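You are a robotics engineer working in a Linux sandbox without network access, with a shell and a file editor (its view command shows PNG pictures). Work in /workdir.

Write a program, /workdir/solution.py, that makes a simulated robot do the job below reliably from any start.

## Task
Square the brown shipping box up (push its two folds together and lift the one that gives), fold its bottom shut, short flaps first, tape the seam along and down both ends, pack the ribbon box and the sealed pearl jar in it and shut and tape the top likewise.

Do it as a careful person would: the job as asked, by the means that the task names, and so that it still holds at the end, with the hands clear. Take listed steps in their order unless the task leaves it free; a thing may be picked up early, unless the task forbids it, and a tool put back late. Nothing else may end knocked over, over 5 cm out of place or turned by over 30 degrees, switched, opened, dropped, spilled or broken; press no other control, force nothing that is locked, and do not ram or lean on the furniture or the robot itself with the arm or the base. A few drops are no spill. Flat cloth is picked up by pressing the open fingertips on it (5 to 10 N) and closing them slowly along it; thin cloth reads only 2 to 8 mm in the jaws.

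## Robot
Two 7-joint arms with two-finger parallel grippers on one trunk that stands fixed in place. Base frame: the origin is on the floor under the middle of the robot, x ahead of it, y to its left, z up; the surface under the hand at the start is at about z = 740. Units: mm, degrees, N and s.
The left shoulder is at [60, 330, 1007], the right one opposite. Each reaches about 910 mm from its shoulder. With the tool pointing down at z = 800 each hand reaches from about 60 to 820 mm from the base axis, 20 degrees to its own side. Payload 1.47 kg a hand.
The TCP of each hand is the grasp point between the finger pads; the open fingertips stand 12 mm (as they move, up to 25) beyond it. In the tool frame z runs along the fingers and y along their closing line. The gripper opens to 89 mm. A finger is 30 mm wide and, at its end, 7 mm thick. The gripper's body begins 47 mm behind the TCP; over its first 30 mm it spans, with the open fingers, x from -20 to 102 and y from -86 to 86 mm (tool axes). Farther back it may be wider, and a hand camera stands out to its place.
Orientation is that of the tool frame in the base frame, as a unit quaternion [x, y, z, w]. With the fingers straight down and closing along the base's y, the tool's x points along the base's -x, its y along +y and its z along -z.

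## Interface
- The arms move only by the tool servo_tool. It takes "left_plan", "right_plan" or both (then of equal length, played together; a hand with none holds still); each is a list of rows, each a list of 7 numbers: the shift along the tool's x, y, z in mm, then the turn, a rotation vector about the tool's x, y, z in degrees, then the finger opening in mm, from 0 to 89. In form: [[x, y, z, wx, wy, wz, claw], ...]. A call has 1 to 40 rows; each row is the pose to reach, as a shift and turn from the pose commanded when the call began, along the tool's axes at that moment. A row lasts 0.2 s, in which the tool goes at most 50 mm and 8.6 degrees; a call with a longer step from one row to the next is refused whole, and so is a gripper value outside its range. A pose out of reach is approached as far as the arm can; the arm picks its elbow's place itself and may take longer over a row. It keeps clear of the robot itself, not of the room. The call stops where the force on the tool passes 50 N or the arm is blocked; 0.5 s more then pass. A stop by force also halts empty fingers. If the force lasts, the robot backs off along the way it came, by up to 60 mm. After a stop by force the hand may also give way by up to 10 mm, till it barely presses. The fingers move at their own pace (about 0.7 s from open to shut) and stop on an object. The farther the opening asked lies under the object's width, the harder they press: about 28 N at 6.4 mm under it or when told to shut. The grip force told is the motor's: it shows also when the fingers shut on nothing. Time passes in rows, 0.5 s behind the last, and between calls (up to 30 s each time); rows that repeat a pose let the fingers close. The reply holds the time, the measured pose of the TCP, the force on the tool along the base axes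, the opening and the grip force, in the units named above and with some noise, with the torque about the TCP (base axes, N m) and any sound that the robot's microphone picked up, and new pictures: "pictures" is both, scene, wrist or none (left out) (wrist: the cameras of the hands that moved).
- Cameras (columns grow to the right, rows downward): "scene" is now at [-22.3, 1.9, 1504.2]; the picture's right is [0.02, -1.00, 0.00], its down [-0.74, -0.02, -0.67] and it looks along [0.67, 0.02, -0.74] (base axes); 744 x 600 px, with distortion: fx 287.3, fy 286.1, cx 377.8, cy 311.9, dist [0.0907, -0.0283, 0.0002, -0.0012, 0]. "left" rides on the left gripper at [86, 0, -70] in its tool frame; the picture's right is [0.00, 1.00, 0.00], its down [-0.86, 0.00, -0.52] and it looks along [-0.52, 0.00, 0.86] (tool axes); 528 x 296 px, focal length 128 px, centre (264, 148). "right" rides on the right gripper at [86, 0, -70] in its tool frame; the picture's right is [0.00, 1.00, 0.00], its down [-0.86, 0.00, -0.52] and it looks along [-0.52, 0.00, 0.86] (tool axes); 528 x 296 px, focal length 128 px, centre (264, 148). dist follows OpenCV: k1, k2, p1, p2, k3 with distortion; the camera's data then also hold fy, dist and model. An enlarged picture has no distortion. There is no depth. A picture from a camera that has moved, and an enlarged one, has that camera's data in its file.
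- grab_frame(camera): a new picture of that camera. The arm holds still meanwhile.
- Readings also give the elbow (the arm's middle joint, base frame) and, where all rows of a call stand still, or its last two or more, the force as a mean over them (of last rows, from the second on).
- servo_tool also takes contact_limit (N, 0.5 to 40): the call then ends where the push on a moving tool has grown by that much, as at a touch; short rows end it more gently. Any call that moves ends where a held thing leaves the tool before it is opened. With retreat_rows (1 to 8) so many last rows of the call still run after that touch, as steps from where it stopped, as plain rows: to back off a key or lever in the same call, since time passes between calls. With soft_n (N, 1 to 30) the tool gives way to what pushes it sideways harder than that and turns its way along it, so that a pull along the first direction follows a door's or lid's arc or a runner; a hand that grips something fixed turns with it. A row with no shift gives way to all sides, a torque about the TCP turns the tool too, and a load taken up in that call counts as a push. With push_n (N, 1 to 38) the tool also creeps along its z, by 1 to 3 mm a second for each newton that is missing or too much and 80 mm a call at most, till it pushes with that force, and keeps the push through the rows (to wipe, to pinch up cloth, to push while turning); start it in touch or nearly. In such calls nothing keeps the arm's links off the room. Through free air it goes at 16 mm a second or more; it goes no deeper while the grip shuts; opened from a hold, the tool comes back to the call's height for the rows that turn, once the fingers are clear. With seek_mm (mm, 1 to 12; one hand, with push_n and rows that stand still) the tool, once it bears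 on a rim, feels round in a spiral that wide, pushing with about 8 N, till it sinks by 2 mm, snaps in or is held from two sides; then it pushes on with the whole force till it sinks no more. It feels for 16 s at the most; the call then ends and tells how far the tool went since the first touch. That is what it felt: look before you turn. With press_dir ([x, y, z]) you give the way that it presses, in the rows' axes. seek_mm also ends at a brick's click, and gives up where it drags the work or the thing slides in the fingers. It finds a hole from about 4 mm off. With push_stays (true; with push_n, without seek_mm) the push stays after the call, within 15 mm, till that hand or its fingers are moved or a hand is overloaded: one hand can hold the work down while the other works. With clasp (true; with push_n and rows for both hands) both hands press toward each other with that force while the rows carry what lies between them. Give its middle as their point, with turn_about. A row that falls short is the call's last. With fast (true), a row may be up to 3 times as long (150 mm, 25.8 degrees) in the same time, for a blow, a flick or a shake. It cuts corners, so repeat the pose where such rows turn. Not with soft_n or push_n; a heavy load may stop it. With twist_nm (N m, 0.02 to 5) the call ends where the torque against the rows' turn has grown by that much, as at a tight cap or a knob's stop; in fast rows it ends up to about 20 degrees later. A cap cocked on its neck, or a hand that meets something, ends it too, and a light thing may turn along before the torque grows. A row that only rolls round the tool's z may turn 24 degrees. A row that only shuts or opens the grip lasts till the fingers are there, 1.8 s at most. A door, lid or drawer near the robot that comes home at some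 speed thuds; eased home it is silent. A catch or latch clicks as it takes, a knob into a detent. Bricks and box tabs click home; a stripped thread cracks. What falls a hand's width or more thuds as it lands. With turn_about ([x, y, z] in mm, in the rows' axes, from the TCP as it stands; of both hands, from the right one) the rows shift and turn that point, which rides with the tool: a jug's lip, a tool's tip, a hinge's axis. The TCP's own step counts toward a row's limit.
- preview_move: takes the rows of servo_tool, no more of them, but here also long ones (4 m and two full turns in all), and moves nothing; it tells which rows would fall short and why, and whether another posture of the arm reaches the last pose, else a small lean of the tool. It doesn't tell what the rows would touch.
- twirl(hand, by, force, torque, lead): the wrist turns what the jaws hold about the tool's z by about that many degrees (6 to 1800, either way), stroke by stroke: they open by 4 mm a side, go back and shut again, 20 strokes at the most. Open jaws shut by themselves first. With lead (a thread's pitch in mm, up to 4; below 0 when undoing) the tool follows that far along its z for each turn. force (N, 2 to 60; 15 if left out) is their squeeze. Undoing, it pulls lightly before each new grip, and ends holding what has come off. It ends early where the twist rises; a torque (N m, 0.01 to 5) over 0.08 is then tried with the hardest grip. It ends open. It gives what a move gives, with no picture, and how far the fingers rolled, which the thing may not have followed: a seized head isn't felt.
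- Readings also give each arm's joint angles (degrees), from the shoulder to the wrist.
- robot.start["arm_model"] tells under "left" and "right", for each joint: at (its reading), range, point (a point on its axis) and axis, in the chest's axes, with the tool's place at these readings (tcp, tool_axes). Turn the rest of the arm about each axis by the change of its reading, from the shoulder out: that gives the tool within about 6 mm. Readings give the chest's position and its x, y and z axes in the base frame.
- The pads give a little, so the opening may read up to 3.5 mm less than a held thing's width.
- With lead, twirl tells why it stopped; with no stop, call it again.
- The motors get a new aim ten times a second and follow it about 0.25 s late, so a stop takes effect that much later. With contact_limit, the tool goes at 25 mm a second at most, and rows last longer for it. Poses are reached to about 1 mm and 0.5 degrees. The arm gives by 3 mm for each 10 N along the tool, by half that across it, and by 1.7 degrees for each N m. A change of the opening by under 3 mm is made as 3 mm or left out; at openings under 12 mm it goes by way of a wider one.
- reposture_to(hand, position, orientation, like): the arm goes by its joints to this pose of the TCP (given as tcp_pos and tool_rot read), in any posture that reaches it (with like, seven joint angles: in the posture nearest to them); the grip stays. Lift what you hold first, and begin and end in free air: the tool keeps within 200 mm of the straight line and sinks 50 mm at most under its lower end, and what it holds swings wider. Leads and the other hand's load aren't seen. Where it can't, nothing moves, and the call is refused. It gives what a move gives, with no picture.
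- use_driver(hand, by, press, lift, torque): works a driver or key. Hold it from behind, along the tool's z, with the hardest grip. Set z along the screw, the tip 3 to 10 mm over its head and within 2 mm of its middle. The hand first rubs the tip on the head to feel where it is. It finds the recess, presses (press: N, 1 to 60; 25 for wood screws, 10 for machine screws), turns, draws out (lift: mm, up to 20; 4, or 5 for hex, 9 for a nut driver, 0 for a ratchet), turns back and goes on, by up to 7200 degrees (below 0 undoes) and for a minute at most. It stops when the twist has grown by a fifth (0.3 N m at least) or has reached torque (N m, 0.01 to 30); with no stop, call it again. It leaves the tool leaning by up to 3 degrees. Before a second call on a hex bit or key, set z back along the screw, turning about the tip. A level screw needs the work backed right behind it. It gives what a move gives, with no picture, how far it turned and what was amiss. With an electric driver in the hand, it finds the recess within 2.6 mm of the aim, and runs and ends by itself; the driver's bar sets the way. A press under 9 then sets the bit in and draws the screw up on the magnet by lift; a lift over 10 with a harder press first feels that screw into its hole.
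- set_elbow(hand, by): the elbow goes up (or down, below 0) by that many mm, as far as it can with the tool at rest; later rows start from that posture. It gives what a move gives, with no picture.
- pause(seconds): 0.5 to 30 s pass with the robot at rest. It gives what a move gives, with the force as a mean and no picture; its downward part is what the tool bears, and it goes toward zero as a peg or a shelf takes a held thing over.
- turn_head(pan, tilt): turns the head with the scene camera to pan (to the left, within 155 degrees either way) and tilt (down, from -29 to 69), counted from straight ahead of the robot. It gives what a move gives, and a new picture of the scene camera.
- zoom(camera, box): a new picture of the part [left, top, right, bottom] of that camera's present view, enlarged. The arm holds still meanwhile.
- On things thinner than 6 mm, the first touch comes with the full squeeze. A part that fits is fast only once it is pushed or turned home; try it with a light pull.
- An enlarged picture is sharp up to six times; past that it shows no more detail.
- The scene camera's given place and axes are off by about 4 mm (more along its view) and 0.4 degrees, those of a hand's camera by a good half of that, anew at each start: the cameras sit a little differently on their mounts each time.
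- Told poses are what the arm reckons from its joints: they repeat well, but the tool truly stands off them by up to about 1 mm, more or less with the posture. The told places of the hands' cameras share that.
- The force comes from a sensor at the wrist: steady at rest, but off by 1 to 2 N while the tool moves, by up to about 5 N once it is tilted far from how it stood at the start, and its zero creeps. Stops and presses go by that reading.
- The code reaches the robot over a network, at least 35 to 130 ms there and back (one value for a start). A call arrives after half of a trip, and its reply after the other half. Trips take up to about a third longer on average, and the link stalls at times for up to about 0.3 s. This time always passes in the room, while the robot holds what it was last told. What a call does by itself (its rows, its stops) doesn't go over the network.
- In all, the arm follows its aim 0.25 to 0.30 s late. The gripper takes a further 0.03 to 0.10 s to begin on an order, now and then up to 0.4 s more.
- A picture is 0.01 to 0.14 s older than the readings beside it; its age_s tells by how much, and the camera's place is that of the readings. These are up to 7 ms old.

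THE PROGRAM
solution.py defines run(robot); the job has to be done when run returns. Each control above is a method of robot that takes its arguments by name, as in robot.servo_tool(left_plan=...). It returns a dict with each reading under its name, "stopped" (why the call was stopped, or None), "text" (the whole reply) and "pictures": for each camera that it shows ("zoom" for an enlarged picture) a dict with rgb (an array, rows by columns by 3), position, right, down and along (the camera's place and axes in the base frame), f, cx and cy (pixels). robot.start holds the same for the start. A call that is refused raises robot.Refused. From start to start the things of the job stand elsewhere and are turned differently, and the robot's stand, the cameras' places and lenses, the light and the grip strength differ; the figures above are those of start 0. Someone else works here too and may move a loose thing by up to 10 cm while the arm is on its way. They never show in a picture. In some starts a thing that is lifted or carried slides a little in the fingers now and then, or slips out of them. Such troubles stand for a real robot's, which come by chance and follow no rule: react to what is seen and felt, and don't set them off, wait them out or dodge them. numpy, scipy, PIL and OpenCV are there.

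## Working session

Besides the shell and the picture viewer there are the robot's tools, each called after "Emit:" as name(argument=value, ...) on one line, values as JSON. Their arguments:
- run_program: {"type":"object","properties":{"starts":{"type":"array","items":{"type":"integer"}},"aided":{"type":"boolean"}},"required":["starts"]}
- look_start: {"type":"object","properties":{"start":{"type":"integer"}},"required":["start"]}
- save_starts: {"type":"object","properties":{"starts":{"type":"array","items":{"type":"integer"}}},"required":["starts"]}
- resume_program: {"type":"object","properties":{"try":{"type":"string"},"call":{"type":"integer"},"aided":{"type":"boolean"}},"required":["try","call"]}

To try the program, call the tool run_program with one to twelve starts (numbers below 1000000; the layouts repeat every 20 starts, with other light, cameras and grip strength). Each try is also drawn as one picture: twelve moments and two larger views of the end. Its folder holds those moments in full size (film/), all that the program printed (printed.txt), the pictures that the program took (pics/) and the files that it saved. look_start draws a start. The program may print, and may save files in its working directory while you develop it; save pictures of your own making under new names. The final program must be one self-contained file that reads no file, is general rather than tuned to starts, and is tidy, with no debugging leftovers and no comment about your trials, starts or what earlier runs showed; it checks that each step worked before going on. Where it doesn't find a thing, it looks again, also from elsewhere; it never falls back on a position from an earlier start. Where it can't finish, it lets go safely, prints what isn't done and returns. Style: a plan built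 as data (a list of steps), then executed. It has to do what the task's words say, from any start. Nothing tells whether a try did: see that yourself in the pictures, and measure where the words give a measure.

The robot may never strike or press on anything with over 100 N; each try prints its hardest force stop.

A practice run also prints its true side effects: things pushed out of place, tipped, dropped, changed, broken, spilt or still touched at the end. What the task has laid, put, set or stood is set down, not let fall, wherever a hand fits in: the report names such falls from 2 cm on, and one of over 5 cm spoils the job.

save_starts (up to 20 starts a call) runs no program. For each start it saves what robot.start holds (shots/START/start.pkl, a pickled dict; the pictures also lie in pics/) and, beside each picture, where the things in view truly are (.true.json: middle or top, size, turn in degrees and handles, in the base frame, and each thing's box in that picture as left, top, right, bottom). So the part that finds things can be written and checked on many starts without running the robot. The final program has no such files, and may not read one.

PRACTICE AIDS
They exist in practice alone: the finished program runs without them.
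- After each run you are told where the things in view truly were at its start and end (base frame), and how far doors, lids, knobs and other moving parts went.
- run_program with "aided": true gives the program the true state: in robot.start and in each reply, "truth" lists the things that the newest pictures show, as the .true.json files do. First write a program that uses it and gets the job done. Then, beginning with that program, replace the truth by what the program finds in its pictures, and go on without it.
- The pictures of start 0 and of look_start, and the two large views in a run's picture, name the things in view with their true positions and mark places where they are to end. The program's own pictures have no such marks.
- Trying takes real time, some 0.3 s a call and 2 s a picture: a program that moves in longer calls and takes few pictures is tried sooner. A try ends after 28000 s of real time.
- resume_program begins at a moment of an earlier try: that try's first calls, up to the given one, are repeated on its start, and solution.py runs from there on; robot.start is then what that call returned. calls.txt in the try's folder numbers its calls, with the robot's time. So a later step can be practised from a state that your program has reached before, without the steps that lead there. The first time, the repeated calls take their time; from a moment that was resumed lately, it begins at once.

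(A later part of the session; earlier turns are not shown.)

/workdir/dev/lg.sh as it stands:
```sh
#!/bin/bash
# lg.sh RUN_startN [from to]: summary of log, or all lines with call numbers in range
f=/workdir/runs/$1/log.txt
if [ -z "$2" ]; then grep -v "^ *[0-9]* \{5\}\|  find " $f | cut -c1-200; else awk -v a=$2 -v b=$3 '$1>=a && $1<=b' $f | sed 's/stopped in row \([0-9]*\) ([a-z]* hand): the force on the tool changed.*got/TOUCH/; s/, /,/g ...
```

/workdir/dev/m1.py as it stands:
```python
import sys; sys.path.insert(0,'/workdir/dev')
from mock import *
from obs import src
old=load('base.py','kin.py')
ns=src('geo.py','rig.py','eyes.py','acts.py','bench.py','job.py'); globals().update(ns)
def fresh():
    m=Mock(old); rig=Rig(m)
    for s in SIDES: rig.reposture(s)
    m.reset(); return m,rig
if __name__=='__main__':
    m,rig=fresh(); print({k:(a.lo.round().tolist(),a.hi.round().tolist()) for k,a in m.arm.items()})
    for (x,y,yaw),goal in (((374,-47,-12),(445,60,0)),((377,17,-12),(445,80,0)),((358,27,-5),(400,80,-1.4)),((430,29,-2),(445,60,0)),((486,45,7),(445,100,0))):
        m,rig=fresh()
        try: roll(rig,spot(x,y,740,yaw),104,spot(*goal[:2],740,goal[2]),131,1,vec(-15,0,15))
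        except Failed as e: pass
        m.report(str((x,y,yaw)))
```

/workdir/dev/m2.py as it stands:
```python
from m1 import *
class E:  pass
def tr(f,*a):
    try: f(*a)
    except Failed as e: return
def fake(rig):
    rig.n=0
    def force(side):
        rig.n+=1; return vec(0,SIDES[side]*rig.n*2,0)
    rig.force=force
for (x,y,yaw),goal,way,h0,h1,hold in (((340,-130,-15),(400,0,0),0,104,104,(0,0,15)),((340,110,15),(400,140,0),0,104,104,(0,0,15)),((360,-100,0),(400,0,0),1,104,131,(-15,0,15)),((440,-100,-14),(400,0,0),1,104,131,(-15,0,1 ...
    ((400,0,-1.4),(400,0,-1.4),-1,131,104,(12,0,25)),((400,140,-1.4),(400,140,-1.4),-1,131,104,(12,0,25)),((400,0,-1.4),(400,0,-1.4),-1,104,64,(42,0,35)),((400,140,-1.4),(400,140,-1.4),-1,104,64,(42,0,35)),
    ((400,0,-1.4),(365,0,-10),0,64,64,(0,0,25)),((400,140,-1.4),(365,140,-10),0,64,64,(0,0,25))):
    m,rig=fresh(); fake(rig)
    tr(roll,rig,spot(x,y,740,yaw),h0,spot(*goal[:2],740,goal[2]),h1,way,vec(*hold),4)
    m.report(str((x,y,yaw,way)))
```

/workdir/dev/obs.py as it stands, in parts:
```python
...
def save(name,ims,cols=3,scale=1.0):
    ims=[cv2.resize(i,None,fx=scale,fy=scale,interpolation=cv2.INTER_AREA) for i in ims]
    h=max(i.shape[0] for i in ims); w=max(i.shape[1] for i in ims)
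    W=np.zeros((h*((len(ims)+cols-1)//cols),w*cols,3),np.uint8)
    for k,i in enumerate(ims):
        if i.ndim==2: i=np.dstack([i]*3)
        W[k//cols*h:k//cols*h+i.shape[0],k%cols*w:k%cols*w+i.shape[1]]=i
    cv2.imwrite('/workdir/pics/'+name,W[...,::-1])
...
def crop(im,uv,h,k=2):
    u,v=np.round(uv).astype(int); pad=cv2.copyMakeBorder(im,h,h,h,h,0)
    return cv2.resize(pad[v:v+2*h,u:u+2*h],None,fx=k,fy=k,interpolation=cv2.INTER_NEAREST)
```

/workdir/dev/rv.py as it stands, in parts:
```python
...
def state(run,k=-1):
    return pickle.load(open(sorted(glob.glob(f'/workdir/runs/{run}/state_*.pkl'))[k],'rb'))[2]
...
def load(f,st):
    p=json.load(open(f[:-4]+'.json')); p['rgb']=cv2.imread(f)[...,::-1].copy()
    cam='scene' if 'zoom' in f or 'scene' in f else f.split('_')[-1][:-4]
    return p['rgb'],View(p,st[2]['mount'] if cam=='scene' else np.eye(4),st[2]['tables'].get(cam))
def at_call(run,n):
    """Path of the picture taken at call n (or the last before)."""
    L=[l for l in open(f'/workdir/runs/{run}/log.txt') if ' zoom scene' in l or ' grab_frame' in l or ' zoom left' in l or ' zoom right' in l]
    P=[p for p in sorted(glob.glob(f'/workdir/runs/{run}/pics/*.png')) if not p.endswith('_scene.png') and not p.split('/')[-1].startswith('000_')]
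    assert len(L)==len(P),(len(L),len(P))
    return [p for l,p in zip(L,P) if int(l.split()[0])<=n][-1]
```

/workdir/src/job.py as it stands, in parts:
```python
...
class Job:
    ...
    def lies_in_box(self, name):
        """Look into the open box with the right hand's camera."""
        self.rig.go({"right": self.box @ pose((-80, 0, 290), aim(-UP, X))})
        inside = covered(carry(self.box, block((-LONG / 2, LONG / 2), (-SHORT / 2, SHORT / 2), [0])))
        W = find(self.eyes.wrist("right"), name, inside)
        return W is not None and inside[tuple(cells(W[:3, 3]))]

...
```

Emit:
run_program(starts=[1,2,3,5,6,8,11,12], aided=true)

```text
start 1: the program ran to its end; ended at 581 s after 283 calls; force stops 0; side effects: none; picture: runs/047_start1/film.png
truly, at the start (base frame, mm): ribbon box middle [604.0, -175.0, 764.0], turned -46.0 degrees; brown shipping box inside top [362.0, 77.0, 813.0], turned -95.0 degrees; sealed pearl jar middle [429.0, -229.0, 771.0], turned 58.0 degrees; brown shipping box left wall middle [419.0, 102.0, 748.0], turned to 2.0 degrees (shut 90.0, open 0.0); brown shipping box back wall middle [403.0, -68.0, 751.0], turned to 178.0 degrees (shut 90.0, open 0.0); brown shipping box left top flap middle [511.0, 93.0, 748.0], turned to 0.0 degrees (shut 90.0, open 0.0); brown shipping box left bottom flap middle [327.0, 110.0, 748.0], turned to 0.0 degrees (shut 90.0, open 0.0); brown shipping box back top flap middle [499.0, -77.0, 751.0], turned to 0.0 degrees (shut 90.0, open 0.0); brown shipping box front top flap middle [512.0, 63.0, 742.0], turned to 0.0 degrees (shut 90.0, open 0.0); brown shipping box front bottom flap middle [320.0, 81.0, 742.0], turned to 0.0 degrees (shut 90.0, open 0.0);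 leaflet middle [695.0, 146.0, 873.0], turned -94.0 degrees; brown shipping box back bottom flap middle [307.0, -59.0, 751.0], turned to 0.0 degrees (shut 90.0, open 0.0); yarn peg middle [445.0, -415.0, 789.0], turned 90.0 degrees; yarn peg middle [395.0, -415.0, 789.0], turned 90.0 degrees; yarn peg middle [495.0, -415.0, 789.0], turned 90.0 degrees; yarn peg middle [545.0, -415.0, 789.0], turned 90.0 degrees
truly, at the end (base frame, mm): brown shipping box middle [375.0, 167.0, 802.0], turned -10.0 degrees; ribbon box middle [404.0, 83.0, 771.0], turned -100.0 degrees; sealed pearl jar middle [350.0, 94.0, 777.0], turned 85.0 degrees; brown shipping box front top flap middle [381.0, 196.0, 883.0], turned to -56.1 degrees (shut 90.0, open 0.0); yarn peg middle [395.0, -415.0, 789.0], turned 90.0 degrees; yarn peg middle [445.0, -415.0, 789.0], turned 90.0 degrees; yarn peg middle [495.0, -415.0, 789.0], turned 90.0 degrees; swift spindle middle [415.0, -467.0, 790.0], turned 90.0 degrees; yarn peg middle [545.0, -415.0, 789.0], turned 90.0 degrees; brown shipping box left top flap middle [266.0, 113.0, 895.0], turned to 0.0 degrees (shut 90.0, open 0.0); bearing ring middle [475.0, -467.0, 768.0], turned 90.0 degrees; red tape gun middle [520.0, 474.0, 769.0], turned -14.0 degrees; peg block middle [470.0, -442.0, 752.0], turned -90.0 degrees; brown shipping box right top flap middle [465.0, 78.0, 895.0], turned to 1.3 degrees (shut 90.0, open 0.0); brown shipping box back top flap middle [351.0, -6.0, 881.0], turned to -60.1 degrees (shut 90.0, open 0.0); bearing ring middle [535.0, -467.0, 768.0], turned 90.0 degrees
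truly, parts that move: brown shipping box left wall turns from 90 (shut) to 0 (open) degrees: 2 at the start, 2 to 135 on the way, 87.2 at the end; brown shipping box back wall turns from 90 (shut) to 0 (open) degrees: 178 at the start, 45 to 178 on the way, 92.8 at the end; brown shipping box left top flap turns from 90 (shut) to 0 (open) degrees: 0 at the start, 0 to 0 on the way, 0 at the end; brown shipping box left bottom flap turns from 90 (shut) to 0 (open) degrees: 0 at the start, 0 to 169.4 on the way, 90 at the end; brown shipping box back top flap turns from 90 (shut) to 0 (open) degrees: 0 at the start, -113.6 to 0.6 on the way, -60.1 at the end; brown shipping box front top flap turns from 90 (shut) to 0 (open) degrees: 0 at the start, -106.5 to 4.2 on the way, -56.1 at the end; brown shipping box front bottom flap turns from 90 (shut) to 0 (open) degrees: 0 at the start, 0 to 90.4 on the way, 90.3 at the end; brown shipping box back bottom flap turns from 90 (shut) to 0 (open) degrees: 0 at the start, 0 to 90.5 on the way, 90.3 at the end
pack the pearl jar: the pearl jar is not in the box
pack the pearl jar: the pearl jar is not under the hand
pack the pearl jar: the pearl jar is not under the hand
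Not done: pack the pearl jar; fold the top's short flaps; fold the top's long flaps; tape the top

start 2: the program ran to its end; ended at 591 s after 285 calls; force stops 0; side effects: none; picture: runs/047_start2/film.png
truly, at the start (base frame, mm): ribbon box middle [612.0, -236.0, 764.0], turned -152.0 degrees; brown shipping box inside top [354.0, 47.0, 813.0], turned -76.0 degrees; sealed pearl jar middle [419.0, -247.0, 771.0], turned -1.0 degrees; yarn peg middle [445.0, -465.0, 789.0], turned 90.0 degrees; yarn peg middle [495.0, -465.0, 789.0], turned 90.0 degrees; brown shipping box left top flap middle [490.0, 111.0, 748.0], turned to 0.0 degrees (shut 90.0, open 0.0); brown shipping box left wall middle [400.0, 89.0, 748.0], turned to 2.0 degrees (shut 90.0, open 0.0); yarn peg middle [545.0, -465.0, 789.0], turned 90.0 degrees; brown shipping box front top flap middle [501.0, 82.0, 742.0], turned to 0.0 degrees (shut 90.0, open 0.0); yarn peg middle [595.0, -465.0, 789.0], turned 90.0 degrees; swift spindle middle [465.0, -517.0, 790.0], turned 90.0 degrees; brown shipping box left bottom flap middle [310.0, 67.0, 748.0], turned to 0.0 degrees (shut 90.0, open 0.0); brown shipping box back wall middle [440.0, -76.0, 751.0], turned to 178.0 degrees (shut 90.0, open 0.0); brown shipping box back bottom flap middle [346.0, -99.0, 751.0], turned to 0.0 degrees (shut 90.0, open 0.0); brown shipping box front bottom flap middle [313.0, 37.0, 742.0], turned to 0.0 degrees (shut 90.0, open 0.0); peg block middle [520.0, -492.0, 752.0], turned -90.0 degrees
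truly, at the end (base frame, mm): brown shipping box middle [446.0, 130.0, 802.0], turned -3.0 degrees; ribbon box middle [485.0, 51.0, 771.0], turned -93.0 degrees; sealed pearl jar middle [430.0, 55.0, 777.0], turned 37.0 degrees; brown shipping box front top flap middle [448.0, 160.0, 883.0], turned to -56.8 degrees (shut 90.0, open 0.0); yarn peg middle [445.0, -465.0, 789.0], turned 90.0 degrees; yarn peg middle [495.0, -465.0, 789.0], turned 90.0 degrees; brown shipping box back top flap middle [444.0, -44.0, 882.0], turned to -57.7 degrees (shut 90.0, open 0.0); yarn peg middle [545.0, -465.0, 789.0], turned 90.0 degrees; swift spindle middle [465.0, -517.0, 790.0], turned 90.0 degrees; brown shipping box left top flap middle [344.0, 63.0, 895.0], turned to 0.0 degrees (shut 90.0, open 0.0); red tape gun middle [548.0, 355.0, 769.0], turned -26.0 degrees; yarn peg middle [595.0, -465.0, 789.0], turned 90.0 degrees; bearing ring middle [525.0, -517.0, 768.0], turned 90.0 degrees; peg block middle [520.0, -492.0, 752.0], turned -90.0 degrees
truly, parts that move: brown shipping box left top flap turns from 90 (shut) to 0 (open) degrees: 0 at the start, 0 to 0 on the way, 0 at the end; brown shipping box left wall turns from 90 (shut) to 0 (open) degrees: 2 at the start, 2 to 135 on the way, 87.2 at the end; brown shipping box front top flap turns from 90 (shut) to 0 (open) degrees: 0 at the start, -108 to 3.4 on the way, -56.8 at the end; brown shipping box left bottom flap turns from 90 (shut) to 0 (open) degrees: 0 at the start, 0 to 167.8 on the way, 90 at the end; brown shipping box back wall turns from 90 (shut) to 0 (open) degrees: 178 at the start, 45 to 178 on the way, 92.8 at the end; brown shipping box back bottom flap turns from 90 (shut) to 0 (open)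 degrees: 0 at the start, -0.2 to 90.4 on the way, 90.3 at the end; brown shipping box front bottom flap turns from 90 (shut) to 0 (open) degrees: 0 at the start, -0.2 to 90.4 on the way, 90.3 at the end; brown shipping box back top flap turns from 90 (shut) to 0 (open) degrees: 0 at the start, -109.4 to 0.6 on the way, -57.7 at the end
pack the pearl jar: the pearl jar is not in the box
pack the pearl jar: the pearl jar is not under the hand
pack the pearl jar: the pearl jar is not under the hand
Not done: pack the pearl jar; fold the top's short flaps; fold the top's long flaps; tape the top

start 3: the program ran to its end; ended at 555 s after 276 calls; force stops 0; side effects: none; picture: runs/047_start3/film.png
truly, at the start (base frame, mm): ribbon box middle [504.0, -194.0, 764.0], turned -106.0 degrees; brown shipping box inside top [461.0, 219.0, 813.0], turned -133.0 degrees; sealed pearl jar middle [407.0, -154.0, 771.0], turned 76.0 degrees; brown shipping box back top flap middle [477.0, 13.0, 751.0], turned to 0.0 degrees (shut 90.0, open 0.0); brown shipping box left bottom flap middle [454.0, 266.0, 748.0], turned to 0.0 degrees (shut 90.0, open 0.0); brown shipping box front bottom flap middle [431.0, 247.0, 742.0], turned to 0.0 degrees (shut 90.0, open 0.0); brown shipping box right wall middle [386.0, 56.0, 744.0], turned to 2.0 degrees (shut 90.0, open 0.0); brown shipping box back wall middle [407.0, 79.0, 751.0], turned to 178.0 degrees (shut 90.0, open 0.0); brown shipping box back bottom flap middle [336.0, 144.0, 751.0], turned to 0.0 degrees (shut 90.0, open 0.0); brown shipping box left wall middle [522.0, 204.0, 748.0], turned to 2.0 degrees (shut 90.0, open 0.0); red tape gun middle [504.0, 416.0, 769.0], turned -15.0 degrees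; brown shipping box front top flap middle [572.0, 116.0, 742.0], turned to 0.0 degrees (shut 90.0, open 0.0); brown shipping box left top flap middle [590.0, 141.0, 748.0], turned to 0.0 degrees (shut 90.0, open 0.0); leaflet middle [806.0, -38.0, 873.0], turned -88.0 degrees
truly, at the end (base frame, mm): brown shipping box middle [444.0, 153.0, 802.0], turned -2.0 degrees; ribbon box middle [483.0, 75.0, 771.0], turned -92.0 degrees; sealed pearl jar middle [428.0, 78.0, 777.0], turned -173.0 degrees; brown shipping box front top flap middle [445.0, 184.0, 882.0], turned to -57.9 degrees (shut 90.0, open 0.0); yarn peg middle [445.0, -465.0, 789.0], turned 90.0 degrees; yarn peg middle [495.0, -465.0, 789.0], turned 90.0 degrees; red tape gun middle [505.0, 415.0, 769.0], turned -16.0 degrees; brown shipping box left top flap middle [342.0, 86.0, 895.0], turned to 0.0 degrees (shut 90.0, open 0.0); yarn peg middle [545.0, -465.0, 789.0], turned 90.0 degrees; brown shipping box back top flap middle [443.0, -20.0, 883.0], turned to -56.0 degrees (shut 90.0, open 0.0); swift spindle middle [465.0, -517.0, 790.0], turned 90.0 degrees; yarn peg middle [595.0, -465.0, 789.0], turned 90.0 degrees; brown shipping box right top flap middle [545.0, 77.0, 895.0], turned to 1.3 degrees (shut 90.0, open 0.0); bearing ring middle [525.0, -517.0, 768.0], turned 90.0 degrees; peg block middle [520.0, -492.0, 752.0], turned -90.0 degrees
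truly, parts that move: brown shipping box back top flap turns from 90 (shut) to 0 (open) degrees: 0 at the start, -106.6 to 0.6 on the way, -56 at the end; brown shipping box left bottom flap turns from 90 (shut) to 0 (open) degrees: 0 at the start, 0 to 168.6 on the way, 90 at the end; brown shipping box front bottom flap turns from 90 (shut) to 0 (open) degrees: 0 at the start, -1.5 to 90.4 on the way, 90.3 at the end; brown shipping box right wall turns from 90 (shut) to 0 (open) degrees: 2 at the start, 2 to 135 on the way, 87.3 at the end; brown shipping box back wall turns from 90 (shut) to 0 (open) degrees: 178 at the start, 45 to 178 on the way, 92.7 at the end; brown shipping box back bottom flap turns from 90 (shut) to 0 (open) degrees: 0 at the start, -1.5 to 90.4 on the way, 90.3 at the end; brown shipping box left wall turns from 90 (shut) to 0 (open) degrees: 2 at the start, 2 to 135 on the way, 87.3 at the end; brown shipping box front top flap turns from 90 (shut) to 0 (open) degrees: 0 at the start, -110.3 to 3.9 on the way, -57.9 at the end
pack the pearl jar: the pearl jar is not in the box
pack the pearl jar: the pearl jar is not under the hand
pack the pearl jar: the pearl jar is not under the hand
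Not done: pack the pearl jar; fold the top's short flaps; fold the top's long flaps; tape the top

start 5: the program ran to its end; ended at 533 s after 259 calls; force stops 0; side effects: none; picture: runs/047_start5/film.png
truly, at the start (base frame, mm): ribbon box middle [616.0, -207.0, 764.0], turned -133.0 degrees; brown shipping box inside top [491.0, 203.0, 813.0], turned -101.0 degrees; sealed pearl jar middle [455.0, -149.0, 771.0], turned 49.0 degrees; upper foot middle [500.0, -565.0, 753.0], turned -2.0 degrees; swift spindle middle [465.0, -467.0, 790.0], turned 90.0 degrees; lower foot middle [500.0, -755.0, 753.0], turned -90.0 degrees; bearing ring middle [525.0, -467.0, 768.0], turned 90.0 degrees; yarn peg middle [495.0, -415.0, 789.0], turned 90.0 degrees; yarn peg middle [445.0, -415.0, 789.0], turned 90.0 degrees; bearing ring middle [585.0, -467.0, 768.0], turned 90.0 degrees; yarn peg middle [545.0, -415.0, 789.0], turned 90.0 degrees; peg block middle [520.0, -443.0, 752.0], turned -90.0 degrees; yarn peg middle [595.0, -415.0, 789.0], turned 90.0 degrees; brown shipping box left bottom flap middle [460.0, 240.0, 748.0], turned to 0.0 degrees (shut 90.0, open 0.0); brown shipping box front bottom flap middle [450.0, 211.0, 742.0], turned to 0.0 degrees (shut 90.0, open 0.0); brown shipping box left wall middle [551.0, 222.0, 748.0], turned to 2.0 degrees (shut 90.0, open 0.0)
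truly, at the end (base frame, mm): brown shipping box middle [444.0, 157.0, 802.0], turned -1.0 degrees; ribbon box middle [485.0, 78.0, 771.0], turned -92.0 degrees; sealed pearl jar middle [430.0, 81.0, 777.0], turned 165.0 degrees; brown shipping box front top flap middle [445.0, 187.0, 882.0], turned to -58.5 degrees (shut 90.0, open 0.0); yarn peg middle [445.0, -415.0, 789.0], turned 90.0 degrees; yarn peg middle [495.0, -415.0, 789.0], turned 90.0 degrees; swift spindle middle [465.0, -467.0, 790.0], turned 90.0 degrees; yarn peg middle [545.0, -415.0, 789.0], turned 90.0 degrees; brown shipping box left top flap middle [344.0, 87.0, 895.0], turned to 0.0 degrees (shut 90.0, open 0.0); red tape gun middle [519.0, 419.0, 769.0], turned -10.0 degrees; brown shipping box back top flap middle [447.0, -16.0, 883.0], turned to -55.6 degrees (shut 90.0, open 0.0); yarn peg middle [595.0, -415.0, 789.0], turned 90.0 degrees; bearing ring middle [525.0, -467.0, 768.0], turned 90.0 degrees; peg block middle [520.0, -443.0, 752.0], turned -90.0 degrees; brown shipping box right top flap middle [547.0, 83.0, 895.0], turned to 1.3 degrees (shut 90.0, open 0.0); bearing ring middle [585.0, -467.0, 768.0], turned 90.0 degrees
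truly, parts that move: brown shipping box left bottom flap turns from 90 (shut) to 0 (open) degrees: 0 at the start, 0 to 168.1 on the way, 89.9 at the end; brown shipping box front bottom flap turns from 90 (shut) to 0 (open) degrees: 0 at the start, -1.5 to 90.3 on the way, 90.3 at the end; brown shipping box left wall turns from 90 (shut) to 0 (open) degrees: 2 at the start, 2 to 135 on the way, 87.2 at the end; brown shipping box back bottom flap turns from 90 (shut) to 0 (open) degrees: 0 at the start, -1.5 to 90.4 on the way, 90.3 at the end; brown shipping box right wall turns from 90 (shut) to 0 (open) degrees: 2 at the start, 2 to 135 on the way, 87.2 at the end; brown shipping box back wall turns from 90 (shut) to 0 (open) degrees: 178 at the start, 45 to 178 on the way, 92.8 at the end; brown shipping box right top flap turns from 90 (shut) to 0 (open) degrees: -0 at the start, -0 to 1.3 on the way, 1.3 at the end; brown shipping box left top flap turns from 90 (shut) to 0 (open) degrees: 0 at the start, 0 to 0 on the way, 0 at the end
pack the pearl jar: the pearl jar is not in the box
pack the pearl jar: the pearl jar is not under the hand
pack the pearl jar: the pearl jar is not under the hand
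Not done: pack the pearl jar; fold the top's short flaps; fold the top's long flaps; tape the top

start 6: the program ran to its end; ended at 582 s after 301 calls; force stops 0; side effects: none; picture: runs/047_start6/film.png
truly, at the start (base frame, mm): ribbon box middle [508.0, -362.0, 764.0], turned -164.0 degrees; brown shipping box inside top [445.0, -21.0, 813.0], turned -85.0 degrees; sealed pearl jar middle [306.0, -368.0, 771.0], turned 107.0 degrees; brown shipping box back bottom flap middle [416.0, -164.0, 751.0], turned to 0.0 degrees (shut 90.0, open 0.0); brown shipping box back wall middle [512.0, -155.0, 751.0], turned to 178.0 degrees (shut 90.0, open 0.0); brown shipping box left bottom flap middle [405.0, 5.0, 748.0], turned to 0.0 degrees (shut 90.0, open 0.0); brown shipping box front bottom flap middle [403.0, -25.0, 742.0], turned to 0.0 degrees (shut 90.0, open 0.0); brown shipping box left wall middle [497.0, 14.0, 748.0], turned to 2.0 degrees (shut 90.0, open 0.0); brown shipping box back top flap middle [608.0, -147.0, 751.0], turned to 0.0 degrees (shut 90.0, open 0.0); brown shipping box left top flap middle [589.0, 22.0, 748.0], turned to 0.0 degrees (shut 90.0, open 0.0); yarn peg middle [395.0, -565.0, 789.0], turned 90.0 degrees; yarn peg middle [445.0, -565.0, 789.0], turned 90.0 degrees; brown shipping box front top flap middle [595.0, -7.0, 742.0], turned to 0.0 degrees (shut 90.0, open 0.0); yarn peg middle [495.0, -565.0, 789.0], turned 90.0 degrees; yarn peg middle [545.0, -565.0, 789.0], turned 90.0 degrees
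truly, at the end (base frame, mm): brown shipping box middle [598.0, 137.0, 871.0], turned -178.0 degrees; ribbon box middle [508.0, -362.0, 764.0], turned -164.0 degrees; brown shipping box inside top [601.0, 65.0, 926.0], turned -178.0 degrees; sealed pearl jar middle [306.0, -368.0, 771.0], turned 107.0 degrees; yarn peg middle [395.0, -565.0, 789.0], turned 90.0 degrees; red tape gun middle [543.0, 331.0, 769.0], turned -16.0 degrees; yarn peg middle [445.0, -565.0, 789.0], turned 90.0 degrees; brown shipping box front bottom flap middle [599.0, 101.0, 932.0], turned to 90.3 degrees (shut 90.0, open 0.0); brown shipping box right bottom flap middle [533.0, 62.0, 928.0], turned to 90.0 degrees (shut 90.0, open 0.0); yarn peg middle [495.0, -565.0, 789.0], turned 90.0 degrees; brown shipping box right wall middle [497.0, 61.0, 871.0], turned to 88.5 degrees (shut 90.0, open 0.0); yarn peg middle [545.0, -565.0, 789.0], turned 90.0 degrees
truly, parts that move: brown shipping box back bottom flap turns from 90 (shut) to 0 (open) degrees: 0 at the start, 0 to 90.4 on the way, 90.3 at the end; brown shipping box back wall turns from 90 (shut) to 0 (open) degrees: 178 at the start, 45 to 178 on the way, 91.5 at the end; brown shipping box left bottom flap turns from 90 (shut) to 0 (open) degrees: 0 at the start, 0 to 167.9 on the way, 91.3 at the end; brown shipping box front bottom flap turns from 90 (shut) to 0 (open) degrees: 0 at the start, 0 to 90.4 on the way, 90.3 at the end; brown shipping box left wall turns from 90 (shut) to 0 (open) degrees: 2 at the start, 2 to 135 on the way, 88.5 at the end; brown shipping box back top flap turns from 90 (shut) to 0 (open) degrees: 0 at the start, -2.5 to 0.9 on the way, -1.3 at the end; brown shipping box left top flap turns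 from 90 (shut) to 0 (open) degrees: 0 at the start, 0 to 1.3 on the way, 1.3 at the end; brown shipping box front top flap turns from 90 (shut) to 0 (open) degrees: 0 at the start, -0.1 to 3.4 on the way, 1.4 at the end
tape the bottom: the roller does not bear on the box
tape the bottom: the roller does not bear on the box
tape the bottom: the roller does not bear on the box
Not done: tape the bottom; lay the box on its end; stand it upright; open its top wide; pack the ribbon box; pack the pearl jar; fold the top's short flaps; fold the top's long flaps; tape the top

start 8: the program ran to its end; ended at 700 s after 345 calls; force stops 0; side effects: none; picture: runs/047_start8/film.png
truly, at the start (base frame, mm): ribbon box middle [572.0, -239.0, 764.0], turned 72.0 degrees; brown shipping box inside top [475.0, 205.0, 813.0], turned -90.0 degrees; sealed pearl jar middle [591.0, -140.0, 771.0], turned 15.0 degrees; brown shipping box left bottom flap middle [437.0, 235.0, 748.0], turned to 0.0 degrees (shut 90.0, open 0.0); red tape gun middle [544.0, 452.0, 769.0], turned -10.0 degrees; brown shipping box left wall middle [530.0, 235.0, 748.0], turned to 2.0 degrees (shut 90.0, open 0.0); brown shipping box front bottom flap middle [434.0, 205.0, 742.0], turned to 0.0 degrees (shut 90.0, open 0.0); brown shipping box left top flap middle [622.0, 235.0, 748.0], turned to 0.0 degrees (shut 90.0, open 0.0); brown shipping box back bottom flap middle [434.0, 65.0, 751.0], turned to 0.0 degrees (shut 90.0, open 0.0); brown shipping box back wall middle [530.0, 65.0, 751.0], turned to 178.0 degrees (shut 90.0, open 0.0); brown shipping box front top flap middle [626.0, 205.0, 742.0], turned to 0.0 degrees (shut 90.0, open 0.0); brown shipping box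 back top flap middle [626.0, 65.0, 751.0], turned to 0.0 degrees (shut 90.0, open 0.0); yarn peg middle [495.0, -415.0, 789.0], turned 90.0 degrees; yarn peg middle [545.0, -415.0, 789.0], turned 90.0 degrees; yarn peg middle [595.0, -415.0, 789.0], turned 90.0 degrees
truly, at the end (base frame, mm): brown shipping box middle [444.0, 154.0, 802.0], turned -2.0 degrees; ribbon box middle [485.0, 74.0, 771.0], turned 88.0 degrees; sealed pearl jar middle [428.0, 75.0, 777.0], turned 77.0 degrees; brown shipping box front top flap middle [445.0, 184.0, 882.0], turned to -58.2 degrees (shut 90.0, open 0.0); yarn peg middle [495.0, -415.0, 789.0], turned 90.0 degrees; yarn peg middle [545.0, -415.0, 789.0], turned 90.0 degrees; brown shipping box left top flap middle [343.0, 85.0, 895.0], turned to 0.0 degrees (shut 90.0, open 0.0); swift spindle middle [515.0, -467.0, 790.0], turned 90.0 degrees; brown shipping box back top flap middle [445.0, -20.0, 883.0], turned to -56.6 degrees (shut 90.0, open 0.0); yarn peg middle [595.0, -415.0, 789.0], turned 90.0 degrees; red tape gun middle [547.0, 450.0, 769.0], turned -9.0 degrees; brown shipping box right top flap middle [546.0, 79.0, 895.0], turned to 1.3 degrees (shut 90.0, open 0.0); bearing ring middle [575.0, -467.0, 768.0], turned 90.0 degrees; yarn peg middle [645.0, -415.0, 789.0], turned 90.0 degrees; peg block middle [570.0, -442.0, 752.0], turned -90.0 degrees
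truly, parts that move: brown shipping box left bottom flap turns from 90 (shut) to 0 (open) degrees: 0 at the start, 0 to 166.4 on the way, 89.9 at the end; brown shipping box left wall turns from 90 (shut) to 0 (open) degrees: 2 at the start, 2 to 135 on the way, 87.2 at the end; brown shipping box front bottom flap turns from 90 (shut) to 0 (open) degrees: 0 at the start, -1.5 to 90.5 on the way, 90.3 at the end; brown shipping box left top flap turns from 90 (shut) to 0 (open) degrees: 0 at the start, 0 to 0 on the way, 0 at the end; brown shipping box back bottom flap turns from 90 (shut) to 0 (open) degrees: 0 at the start, -1.5 to 90.5 on the way, 90.3 at the end; brown shipping box back wall turns from 90 (shut) to 0 (open) degrees: 178 at the start, 45 to 178 on the way, 92.8 at the end; brown shipping box front top flap turns from 90 (shut) to 0 (open) degrees: 0 at the start, -110.2 to 4.1 on the way, -58.2 at the end; brown shipping box back top flap turns from 90 (shut) to 0 (open) degrees: 0 at the start, -107.4 to 0.9 on the way, -56.6 at the end
tape the bottom: the roller does not bear on the box
pack the pearl jar: the pearl jar is not in the box
pack the pearl jar: the pearl jar is not under the hand
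pack the pearl jar: the pearl jar is not under the hand
Not done: pack the pearl jar; fold the top's short flaps; fold the top's long flaps; tape the top

start 11: the program ran to its end; ended at 927 s after 454 calls; force stops 0; side effects: none; picture: runs/047_start11/film.png
truly, at the start (base frame, mm): ribbon box middle [557.0, -145.0, 764.0], turned 115.0 degrees; brown shipping box inside top [473.0, 194.0, 813.0], turned -127.0 degrees; sealed pearl jar middle [410.0, -176.0, 771.0], turned -151.0 degrees; brown shipping box left bottom flap middle [461.0, 241.0, 748.0], turned to 0.0 degrees (shut 90.0, open 0.0); brown shipping box front bottom flap middle [440.0, 219.0, 742.0], turned to 0.0 degrees (shut 90.0, open 0.0); brown shipping box back bottom flap middle [355.0, 107.0, 751.0], turned to 0.0 degrees (shut 90.0, open 0.0); brown shipping box left wall middle [535.0, 185.0, 748.0], turned to 2.0 degrees (shut 90.0, open 0.0); brown shipping box back wall middle [432.0, 49.0, 751.0], turned to 178.0 degrees (shut 90.0, open 0.0); brown shipping box back top flap middle [509.0, -9.0, 751.0], turned to 0.0 degrees (shut 90.0, open 0.0); brown shipping box left top flap middle [609.0, 129.0, 748.0], turned to 0.0 degrees (shut 90.0, open 0.0); brown shipping box front top flap middle [593.0, 103.0, 742.0], turned to 0.0 degrees (shut 90.0, open 0.0); red tape gun middle [465.0, 435.0, 769.0], turned -12.0 degrees; yarn peg middle [445.0, -415.0, 789.0], turned 90.0 degrees; yarn peg middle [395.0, -415.0, 789.0], turned 90.0 degrees; yarn peg middle [495.0, -415.0, 789.0], turned 90.0 degrees; yarn peg middle [545.0, -415.0, 789.0], turned 90.0 degrees
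truly, at the end (base frame, mm): brown shipping box middle [446.0, 175.0, 802.0], turned -2.0 degrees; ribbon box middle [486.0, 95.0, 771.0], turned -92.0 degrees; sealed pearl jar middle [430.0, 97.0, 777.0], turned -124.0 degrees; brown shipping box front top flap middle [447.0, 205.0, 882.0], turned to -58.1 degrees (shut 90.0, open 0.0); yarn peg middle [395.0, -415.0, 789.0], turned 90.0 degrees; yarn peg middle [445.0, -415.0, 789.0], turned 90.0 degrees; yarn peg middle [495.0, -415.0, 789.0], turned 90.0 degrees; swift spindle middle [415.0, -467.0, 790.0], turned 90.0 degrees; brown shipping box left top flap middle [344.0, 106.0, 895.0], turned to 0.0 degrees (shut 90.0, open 0.0); red tape gun middle [473.0, 440.0, 769.0], turned -13.0 degrees; yarn peg middle [545.0, -415.0, 789.0], turned 90.0 degrees; bearing ring middle [475.0, -467.0, 768.0], turned 90.0 degrees; peg block middle [470.0, -442.0, 752.0], turned -90.0 degrees; bearing ring middle [535.0, -467.0, 768.0], turned 90.0 degrees; brown shipping box right top flap middle [547.0, 99.0, 895.0], turned to 1.3 degrees (shut 90.0, open 0.0); brown shipping box back top flap middle [446.0, 1.0, 883.0], turned to -56.3 degrees (shut 90.0, open 0.0)
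truly, parts that move: brown shipping box left bottom flap turns from 90 (shut) to 0 (open) degrees: 0 at the start, 0 to 167.7 on the way, 89.9 at the end; brown shipping box front bottom flap turns from 90 (shut) to 0 (open) degrees: 0 at the start, 0 to 90.4 on the way, 90.3 at the end; brown shipping box back bottom flap turns from 90 (shut) to 0 (open) degrees: 0 at the start, 0 to 90.4 on the way, 90.3 at the end; brown shipping box left wall turns from 90 (shut) to 0 (open) degrees: 2 at the start, 2 to 135 on the way, 87.2 at the end; brown shipping box back wall turns from 90 (shut) to 0 (open) degrees: 178 at the start, 45 to 178 on the way, 92.8 at the end; brown shipping box back top flap turns from 90 (shut) to 0 (open) degrees: 0 at the start, -106.2 to 0.7 on the way, -56.3 at the end; brown shipping box left top flap turns from 90 (shut) to 0 (open) degrees: 0 at the start, 0 to 0 on the way, 0 at the end; brown shipping box front top flap turns from 90 (shut) to 0 (open) degrees: 0 at the start, -110 to 4.4 on the way, -58.1 at the end
tape the bottom: the tape does not cover the seam
tape the bottom: the tape does not cover the seam
pack the pearl jar: the pearl jar is not in the box
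pack the pearl jar: the pearl jar is not under the hand
pack the pearl jar: the pearl jar is not under the hand
Not done: pack the pearl jar; fold the top's short flaps; fold the top's long flaps; tape the top

start 12: the program ran to its end; ended at 780 s after 414 calls; force stops 0; side effects: none; picture: runs/047_start12/film.png
truly, at the start (base frame, mm): ribbon box middle [578.0, -273.0, 764.0], turned 82.0 degrees; brown shipping box inside top [365.0, 108.0, 813.0], turned -103.0 degrees; sealed pearl jar middle [357.0, -218.0, 771.0], turned -153.0 degrees; brown shipping box left bottom flap middle [335.0, 146.0, 748.0], turned to 0.0 degrees (shut 90.0, open 0.0); brown shipping box left wall middle [425.0, 126.0, 748.0], turned to 2.0 degrees (shut 90.0, open 0.0); brown shipping box front bottom flap middle [324.0, 117.0, 742.0], turned to 0.0 degrees (shut 90.0, open 0.0); brown shipping box back top flap middle [482.0, -61.0, 751.0], turned to 0.0 degrees (shut 90.0, open 0.0); brown shipping box back wall middle [388.0, -40.0, 751.0], turned to 178.0 degrees (shut 90.0, open 0.0); brown shipping box left top flap middle [515.0, 105.0, 748.0], turned to 0.0 degrees (shut 90.0, open 0.0); brown shipping box back bottom flap middle [294.0, -19.0, 751.0], turned to 0.0 degrees (shut 90.0, open 0.0); brown shipping box front top flap middle [512.0, 75.0, 742.0], turned to 0.0 degrees (shut 90.0, open 0.0); red tape gun middle [498.0, 286.0, 769.0], turned 0.0 degrees; yarn peg middle [395.0, -565.0, 789.0], turned 90.0 degrees; yarn peg middle [445.0, -565.0, 789.0], turned 90.0 degrees; yarn peg middle [495.0, -565.0, 789.0], turned 90.0 degrees
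truly, at the end (base frame, mm): brown shipping box middle [413.0, 134.0, 871.0], turned -178.0 degrees; ribbon box middle [644.0, -395.0, 764.0], turned 82.0 degrees; brown shipping box inside top [415.0, 62.0, 926.0], turned -178.0 degrees; sealed pearl jar middle [357.0, -220.0, 771.0], turned -155.0 degrees; brown shipping box front bottom flap middle [414.0, 98.0, 932.0], turned to 90.4 degrees (shut 90.0, open 0.0); brown shipping box right bottom flap middle [346.0, 59.0, 928.0], turned to 90.4 degrees (shut 90.0, open 0.0); brown shipping box left bottom flap middle [478.0, 65.0, 927.0], turned to 92.0 degrees (shut 90.0, open 0.0); red tape gun middle [503.0, 285.0, 769.0], turned -3.0 degrees; brown shipping box back bottom flap middle [410.0, 26.0, 932.0], turned to 90.3 degrees (shut 90.0, open 0.0); yarn peg middle [395.0, -565.0, 789.0], turned 90.0 degrees; brown shipping box back wall middle [411.0, -10.0, 871.0], turned to 92.7 degrees (shut 90.0, open 0.0); yarn peg middle [445.0, -565.0, 789.0], turned 90.0 degrees; yarn peg middle [495.0, -565.0, 789.0], turned 90.0 degrees; brown shipping box right wall middle [310.0, 59.0, 871.0], turned to 87.3 degrees (shut 90.0, open 0.0); yarn peg middle [545.0, -565.0, 789.0], turned 90.0 degrees; brown shipping box left wall middle [514.0, 65.0, 871.0], turned to 87.3 degrees (shut 90.0, open 0.0)
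truly, parts that move: brown shipping box left bottom flap turns from 90 (shut) to 0 (open) degrees: 0 at the start, 0 to 167.7 on the way, 92 at the end; brown shipping box left wall turns from 90 (shut) to 0 (open) degrees: 2 at the start, 2 to 135 on the way, 87.3 at the end; brown shipping box front bottom flap turns from 90 (shut) to 0 (open) degrees: 0 at the start, 0 to 90.4 on the way, 90.4 at the end; brown shipping box back top flap turns from 90 (shut) to 0 (open) degrees: 0 at the start, -2.9 to 1.2 on the way, -1 at the end; brown shipping box back wall turns from 90 (shut) to 0 (open) degrees: 178 at the start, 45 to 178 on the way, 92.7 at the end; brown shipping box left top flap turns from 90 (shut) to 0 (open) degrees: 0 at the start, 0 to 0 on the way, 0 at the end; brown shipping box back bottom flap turns from 90 (shut) to 0 (open) degrees: 0 at the start, 0 to 90.4 on the way, 90.3 at the end; brown shipping box front top flap turns from 90 (shut) to 0 (open) degrees: 0 at the start, -0.1 to 3.9 on the way, 1.5 at the end
tape the bottom: the roller does not bear on the box
tape the bottom: the tape does not cover the seam
tape the bottom: the roller does not bear on the box
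Not done: tape the bottom; lay the box on its end; stand it upright; open its top wide; pack the ribbon box; pack the pearl jar; fold the top's short flaps; fold the top's long flaps; tape the top
```

```bash
cd /workdir
for s in 1 2 3 5 6 8 11 12; do echo "--- $s"; dev/lg.sh 047_start$s | grep "FAILED\|contrast\|layout" | cut -c1-150;  dev/lg.sh 047_start$s | grep slip | awk '{printf "%s:%s%s%s%s ", $1,$3,$4,$5,$6}'; echo; done
cat > /tmp/a.py <<'EOF'
from rv import *
ims=[]
for s in (1,2,3,5):
    run=f'047_start{s}'; st=state(run)
    n=[int(l.split()[0]) for l in open(f'/workdir/runs/{run}/log.txt') if 'not in the box' in l][0]
    rgb,v=load(at_call(run,n),st); ims+=[crop(rgb,(264,70),70,2),crop(((v.colours['navy']+1)*127).astype(np.uint8),(264,70),70,2)]
save('a.png',ims,4,1)
EOF
dev/py /tmp/a.py
```

```text
--- 1
  12   layout 230.0 585.0 () (([355.0, 120.0], -5), (0, 100))
  22   layout 230.0 585.0 () ('stay', (-20, 100))
 177   tape contrast 0.3
 261 !! FAILED the pearl jar is not in the box [('pack', 1192)]
 271 !! FAILED the pearl jar is not under the hand [('pack', 1187), ('pick_up', 1164), ('close_look', 1018)]
 281 !! FAILED the pearl jar is not under the hand [('pack', 1187), ('pick_up', 1164), ('close_look', 1018)]
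93:[-0.9,0.7,0.8,-0.2] 97:[-0.4,0.7,0.6,-0.4] 100:[-0.3,0.4,0.2,-0.4] 131:[-0.3,0.7,0.8,-0.7] 166:[-0.0,1.3,-0.3,0.1] 168:[-0.8,0.9,-0.1,0.5] 
--- 2
  12   layout 280.0 725.0 () (([395.0, 45.0], -10), (-20, 60))
  22   layout 280.0 725.0 () (([395.0, 30.0], -15), (0, 60))
  33   layout 280.0 725.0 () ('stay', (-20, 60))
 188   tape contrast 0.56
 260 !! FAILED the pearl jar is not in the box [('pack', 1192)]
 272 !! FAILED the pearl jar is not under the hand [('pack', 1187), ('pick_up', 1164), ('close_look', 1018)]
 283 !! FAILED the pearl jar is not under the hand [('pack', 1187), ('pick_up', 1164), ('close_look', 1018)]
104:[-2.2,0.3,-0.1,-0.5] 108:[2.3,0.1,3.6,-1.2] 111:[1.8,0.6,3.8,-1.3] 142:[1.4,1.2,4.2,-1.2] 176:[1.8,1.2,2.8,0.2] 178:[1.1,0.9,2.7,-0.4] 
--- 3
  12   layout 280.0 700.0 () (([380.0, 105.0], -5), (-40, 80))
  22   layout 280.0 700.0 () ('stay', (-40, 80))
 180   tape contrast 0.57
 252 !! FAILED the pearl jar is not in the box [('pack', 1192)]
 263 !! FAILED the pearl jar is not under the hand [('pack', 1187), ('pick_up', 1164), ('close_look', 1018)]
 274 !! FAILED the pearl jar is not under the hand [('pack', 1187), ('pick_up', 1164), ('close_look', 1018)]
93:[-1.1,0.3,0.4,-1.0] 97:[0.4,-0.1,2.2,-1.5] 100:[0.3,0.6,2.7,-1.6] 133:[0.5,0.9,2.9,-1.6] 169:[0.1,0.6,1.9,-0.9] 171:[0.8,1.0,2.1,-0.5] 
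--- 5
  12   layout 280.0 700.0 () (([380.0, 105.0], 0), (-20, 80))
  22   layout 280.0 700.0 () ('stay', (-40, 80))
 164   tape contrast 0.56
 235 !! FAILED the pearl jar is not in the box [('pack', 1192)]
 246 !! FAILED the pearl jar is not under the hand [('pack', 1187), ('pick_up', 1164), ('close_look', 1018)]
 257 !! FAILED the pearl jar is not under the hand [('pack', 1187), ('pick_up', 1164), ('close_look', 1018)]
81:[-1.0,0.0,-0.6,-0.6] 85:[-1.5,0.8,-0.4,-0.2] 88:[-1.4,1.3,-0.1,0.1] 119:[-1.6,1.1,0.1,-0.4] 153:[-1.6,0.9,-1.3,0.6] 155:[-1.3,1.1,-0.9,-0.0] 
--- 6
  12   layout 230.0 695.0 () (([415.0, 15.0], 0), (0, 60))
  22   layout 230.0 695.0 () ('stay', (-40, 60))
 130 !! FAILED the roller does not bear on the box [('tape', 1214), ('tape_seam', 830), ('settle', 795)]
 209 !! FAILED the roller does not bear on the box [('tape', 1214), ('tape_seam', 830), ('settle', 795)]
 290 !! FAILED the roller does not bear on the box [('tape', 1214), ('tape_seam', 830), ('settle', 795)]
81:[-1.0,0.4,1.1,-0.2] 85:[-0.3,0.9,1.3,-0.5] 88:[0.0,1.0,1.0,-0.2] 131:[3.7,0.0,1.2,0.0] 133:[3.1,0.8,2.4,0.8] 163:[-1.0,0.9,0.8,-0.5] 167:[0.1,0.8,-0.2,-0.1] 170:[-0.4,0.4,-0.3,-0.5] 210:[4.0,0.2,-0.6,0.2] 212:[3.5,0.6,0.2,0.3] 242:[-1.6,0.7,0.5,-0.7] 246:[-0.4,1.2,0.0,-1.0] 249:[-0.8,0.9,-0.3,-0.8] 291:[2.6,0.5,-0.1,-0.4] 293:[2.1,0.8,0.3,-0.2] 
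--- 8
  12   layout 330.0 800.0 () (([430.0, 120.0], 0), (0, 80))
  22   layout 330.0 800.0 () ('stay', (0, 80))
 130 !! FAILED the roller does not bear on the box [('tape', 1214), ('tape_seam', 830), ('settle', 795)]
 248   tape contrast 0.5
 320 !! FAILED the pearl jar is not in the box [('pack', 1192)]
 332 !! FAILED the pearl jar is not under the hand [('pack', 1187), ('pick_up', 1164), ('close_look', 1018)]
 343 !! FAILED the pearl jar is not under the hand [('pack', 1187), ('pick_up', 1164), ('close_look', 1018)]
81:[0.5,-0.5,3.5,-0.6] 85:[1.2,0.4,3.5,-1.0] 88:[1.0,0.5,3.6,-1.0] 131:[4.5,0.1,3.8,-0.8] 133:[4.1,0.1,5.3,-0.4] 163:[-1.8,1.4,0.6,-1.2] 167:[-1.3,0.2,-0.4,-1.4] 170:[-1.4,0.7,-0.4,-0.9] 202:[-1.2,1.2,0.5,-1.1] 236:[-0.8,0.2,-1.7,-0.4] 238:[-1.9,0.6,-0.8,-0.3] 
--- 11
  12   layout 230.0 685.0 () (([340.0, 105.0], -5), (0, 100))
  22   layout 230.0 685.0 () ('stay', (-20, 100))
 173   tape contrast 0.22
 173 !! FAILED the tape does not cover the seam [('tape', 1219)]
 264   tape contrast 0.2
 264 !! FAILED the tape does not cover the seam [('tape', 1219)]
 359   tape contrast 0.24
 430 !! FAILED the pearl jar is not in the box [('pack', 1192)]
 441 !! FAILED the pearl jar is not under the hand [('pack', 1187), ('pick_up', 1164), ('close_look', 1018)]
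 452 !! FAILED the pearl jar is not under the hand [('pack', 1187), ('pick_up', 1164), ('close_look', 1018)]
93:[-1.2,1.1,1.0,-0.8] 97:[-1.2,1.0,0.5,-0.5] 100:[-1.1,1.2,0.7,-0.1] 131:[-1.2,1.3,0.8,-0.6] 162:[-0.9,0.5,-1.1,0.2] 164:[-1.3,0.9,-0.3,-0.3] 183:[-1.4,0.6,0.3,-0.9] 187:[-0.9,0.7,0.1,-0.7] 190:[-1.4,0.8,0.3,-0.6] 218:[-0.9,0.9,0.6,-0.5] 252:[-0.4,1.1,-0.5,0.3] 254:[-0.8,1.2,-0.0,0.0] 274:[-1.4,0.8,0.6,-0.3] 278:[-1.1,1.0,0.4,-0.1] 281:[-1.4,0.3,-0.1,0.2] 312:[-1.6,0.7,-0.1,0.0] 348:[-1.2,0.9,-1.2,0.8] 350:[-1.6,0.9,-1.1,0.2] 
--- 12
  12   layout 230.0 685.0 () None
  12   layout 230.0 685.0 ('ribbon box',) (([490.0, -30.0], 15), (-40, 60))
  26   layout 230.0 685.0 () (([490.0, -30.0], 15), (-40, 60))
  36   layout 230.0 685.0 () (([490.0, -30.0], 15), (-40, 60))
  47   layout 230.0 685.0 () ('stay', (-40, 60))
 184 !! FAILED the roller does not bear on the box [('tape', 1214), ('tape_seam', 839), ('settle', 795)]
 315   tape contrast 0.22
 315 !! FAILED the tape does not cover the seam [('tape', 1219)]
 402 !! FAILED the roller does not bear on the box [('tape', 1214), ('tape_seam', 839), ('settle', 795)]
106:[-0.4,0.2,1.1,-0.2] 110:[-0.6,1.0,1.4,0.7] 113:[-0.9,0.7,1.3,0.5] 149:[0.4,0.7,1.5,0.8] 187:[1.7,1.2,0.6,0.7] 189:[1.3,0.9,1.1,0.7] 218:[-0.9,0.5,0.6,0.2] 222:[-0.9,0.9,0.8,0.6] 225:[-0.8,0.4,0.5,0.7] 260:[0.1,0.6,0.2,0.3] 303:[-3.2,1.5,1.4,1.2] 305:[-3.6,-0.0,0.4,-0.6] 325:[-0.7,0.7,0.6,-0.3] 329:[-1.0,0.9,0.8,0.2] 332:[-1.0,0.9,0.8,0.4] 365:[-0.5,1.1,1.2,0.1] 405:[1.7,0.6,0.1,0.8] 407:[1.5,0.8,1.7,-0.3] 
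```

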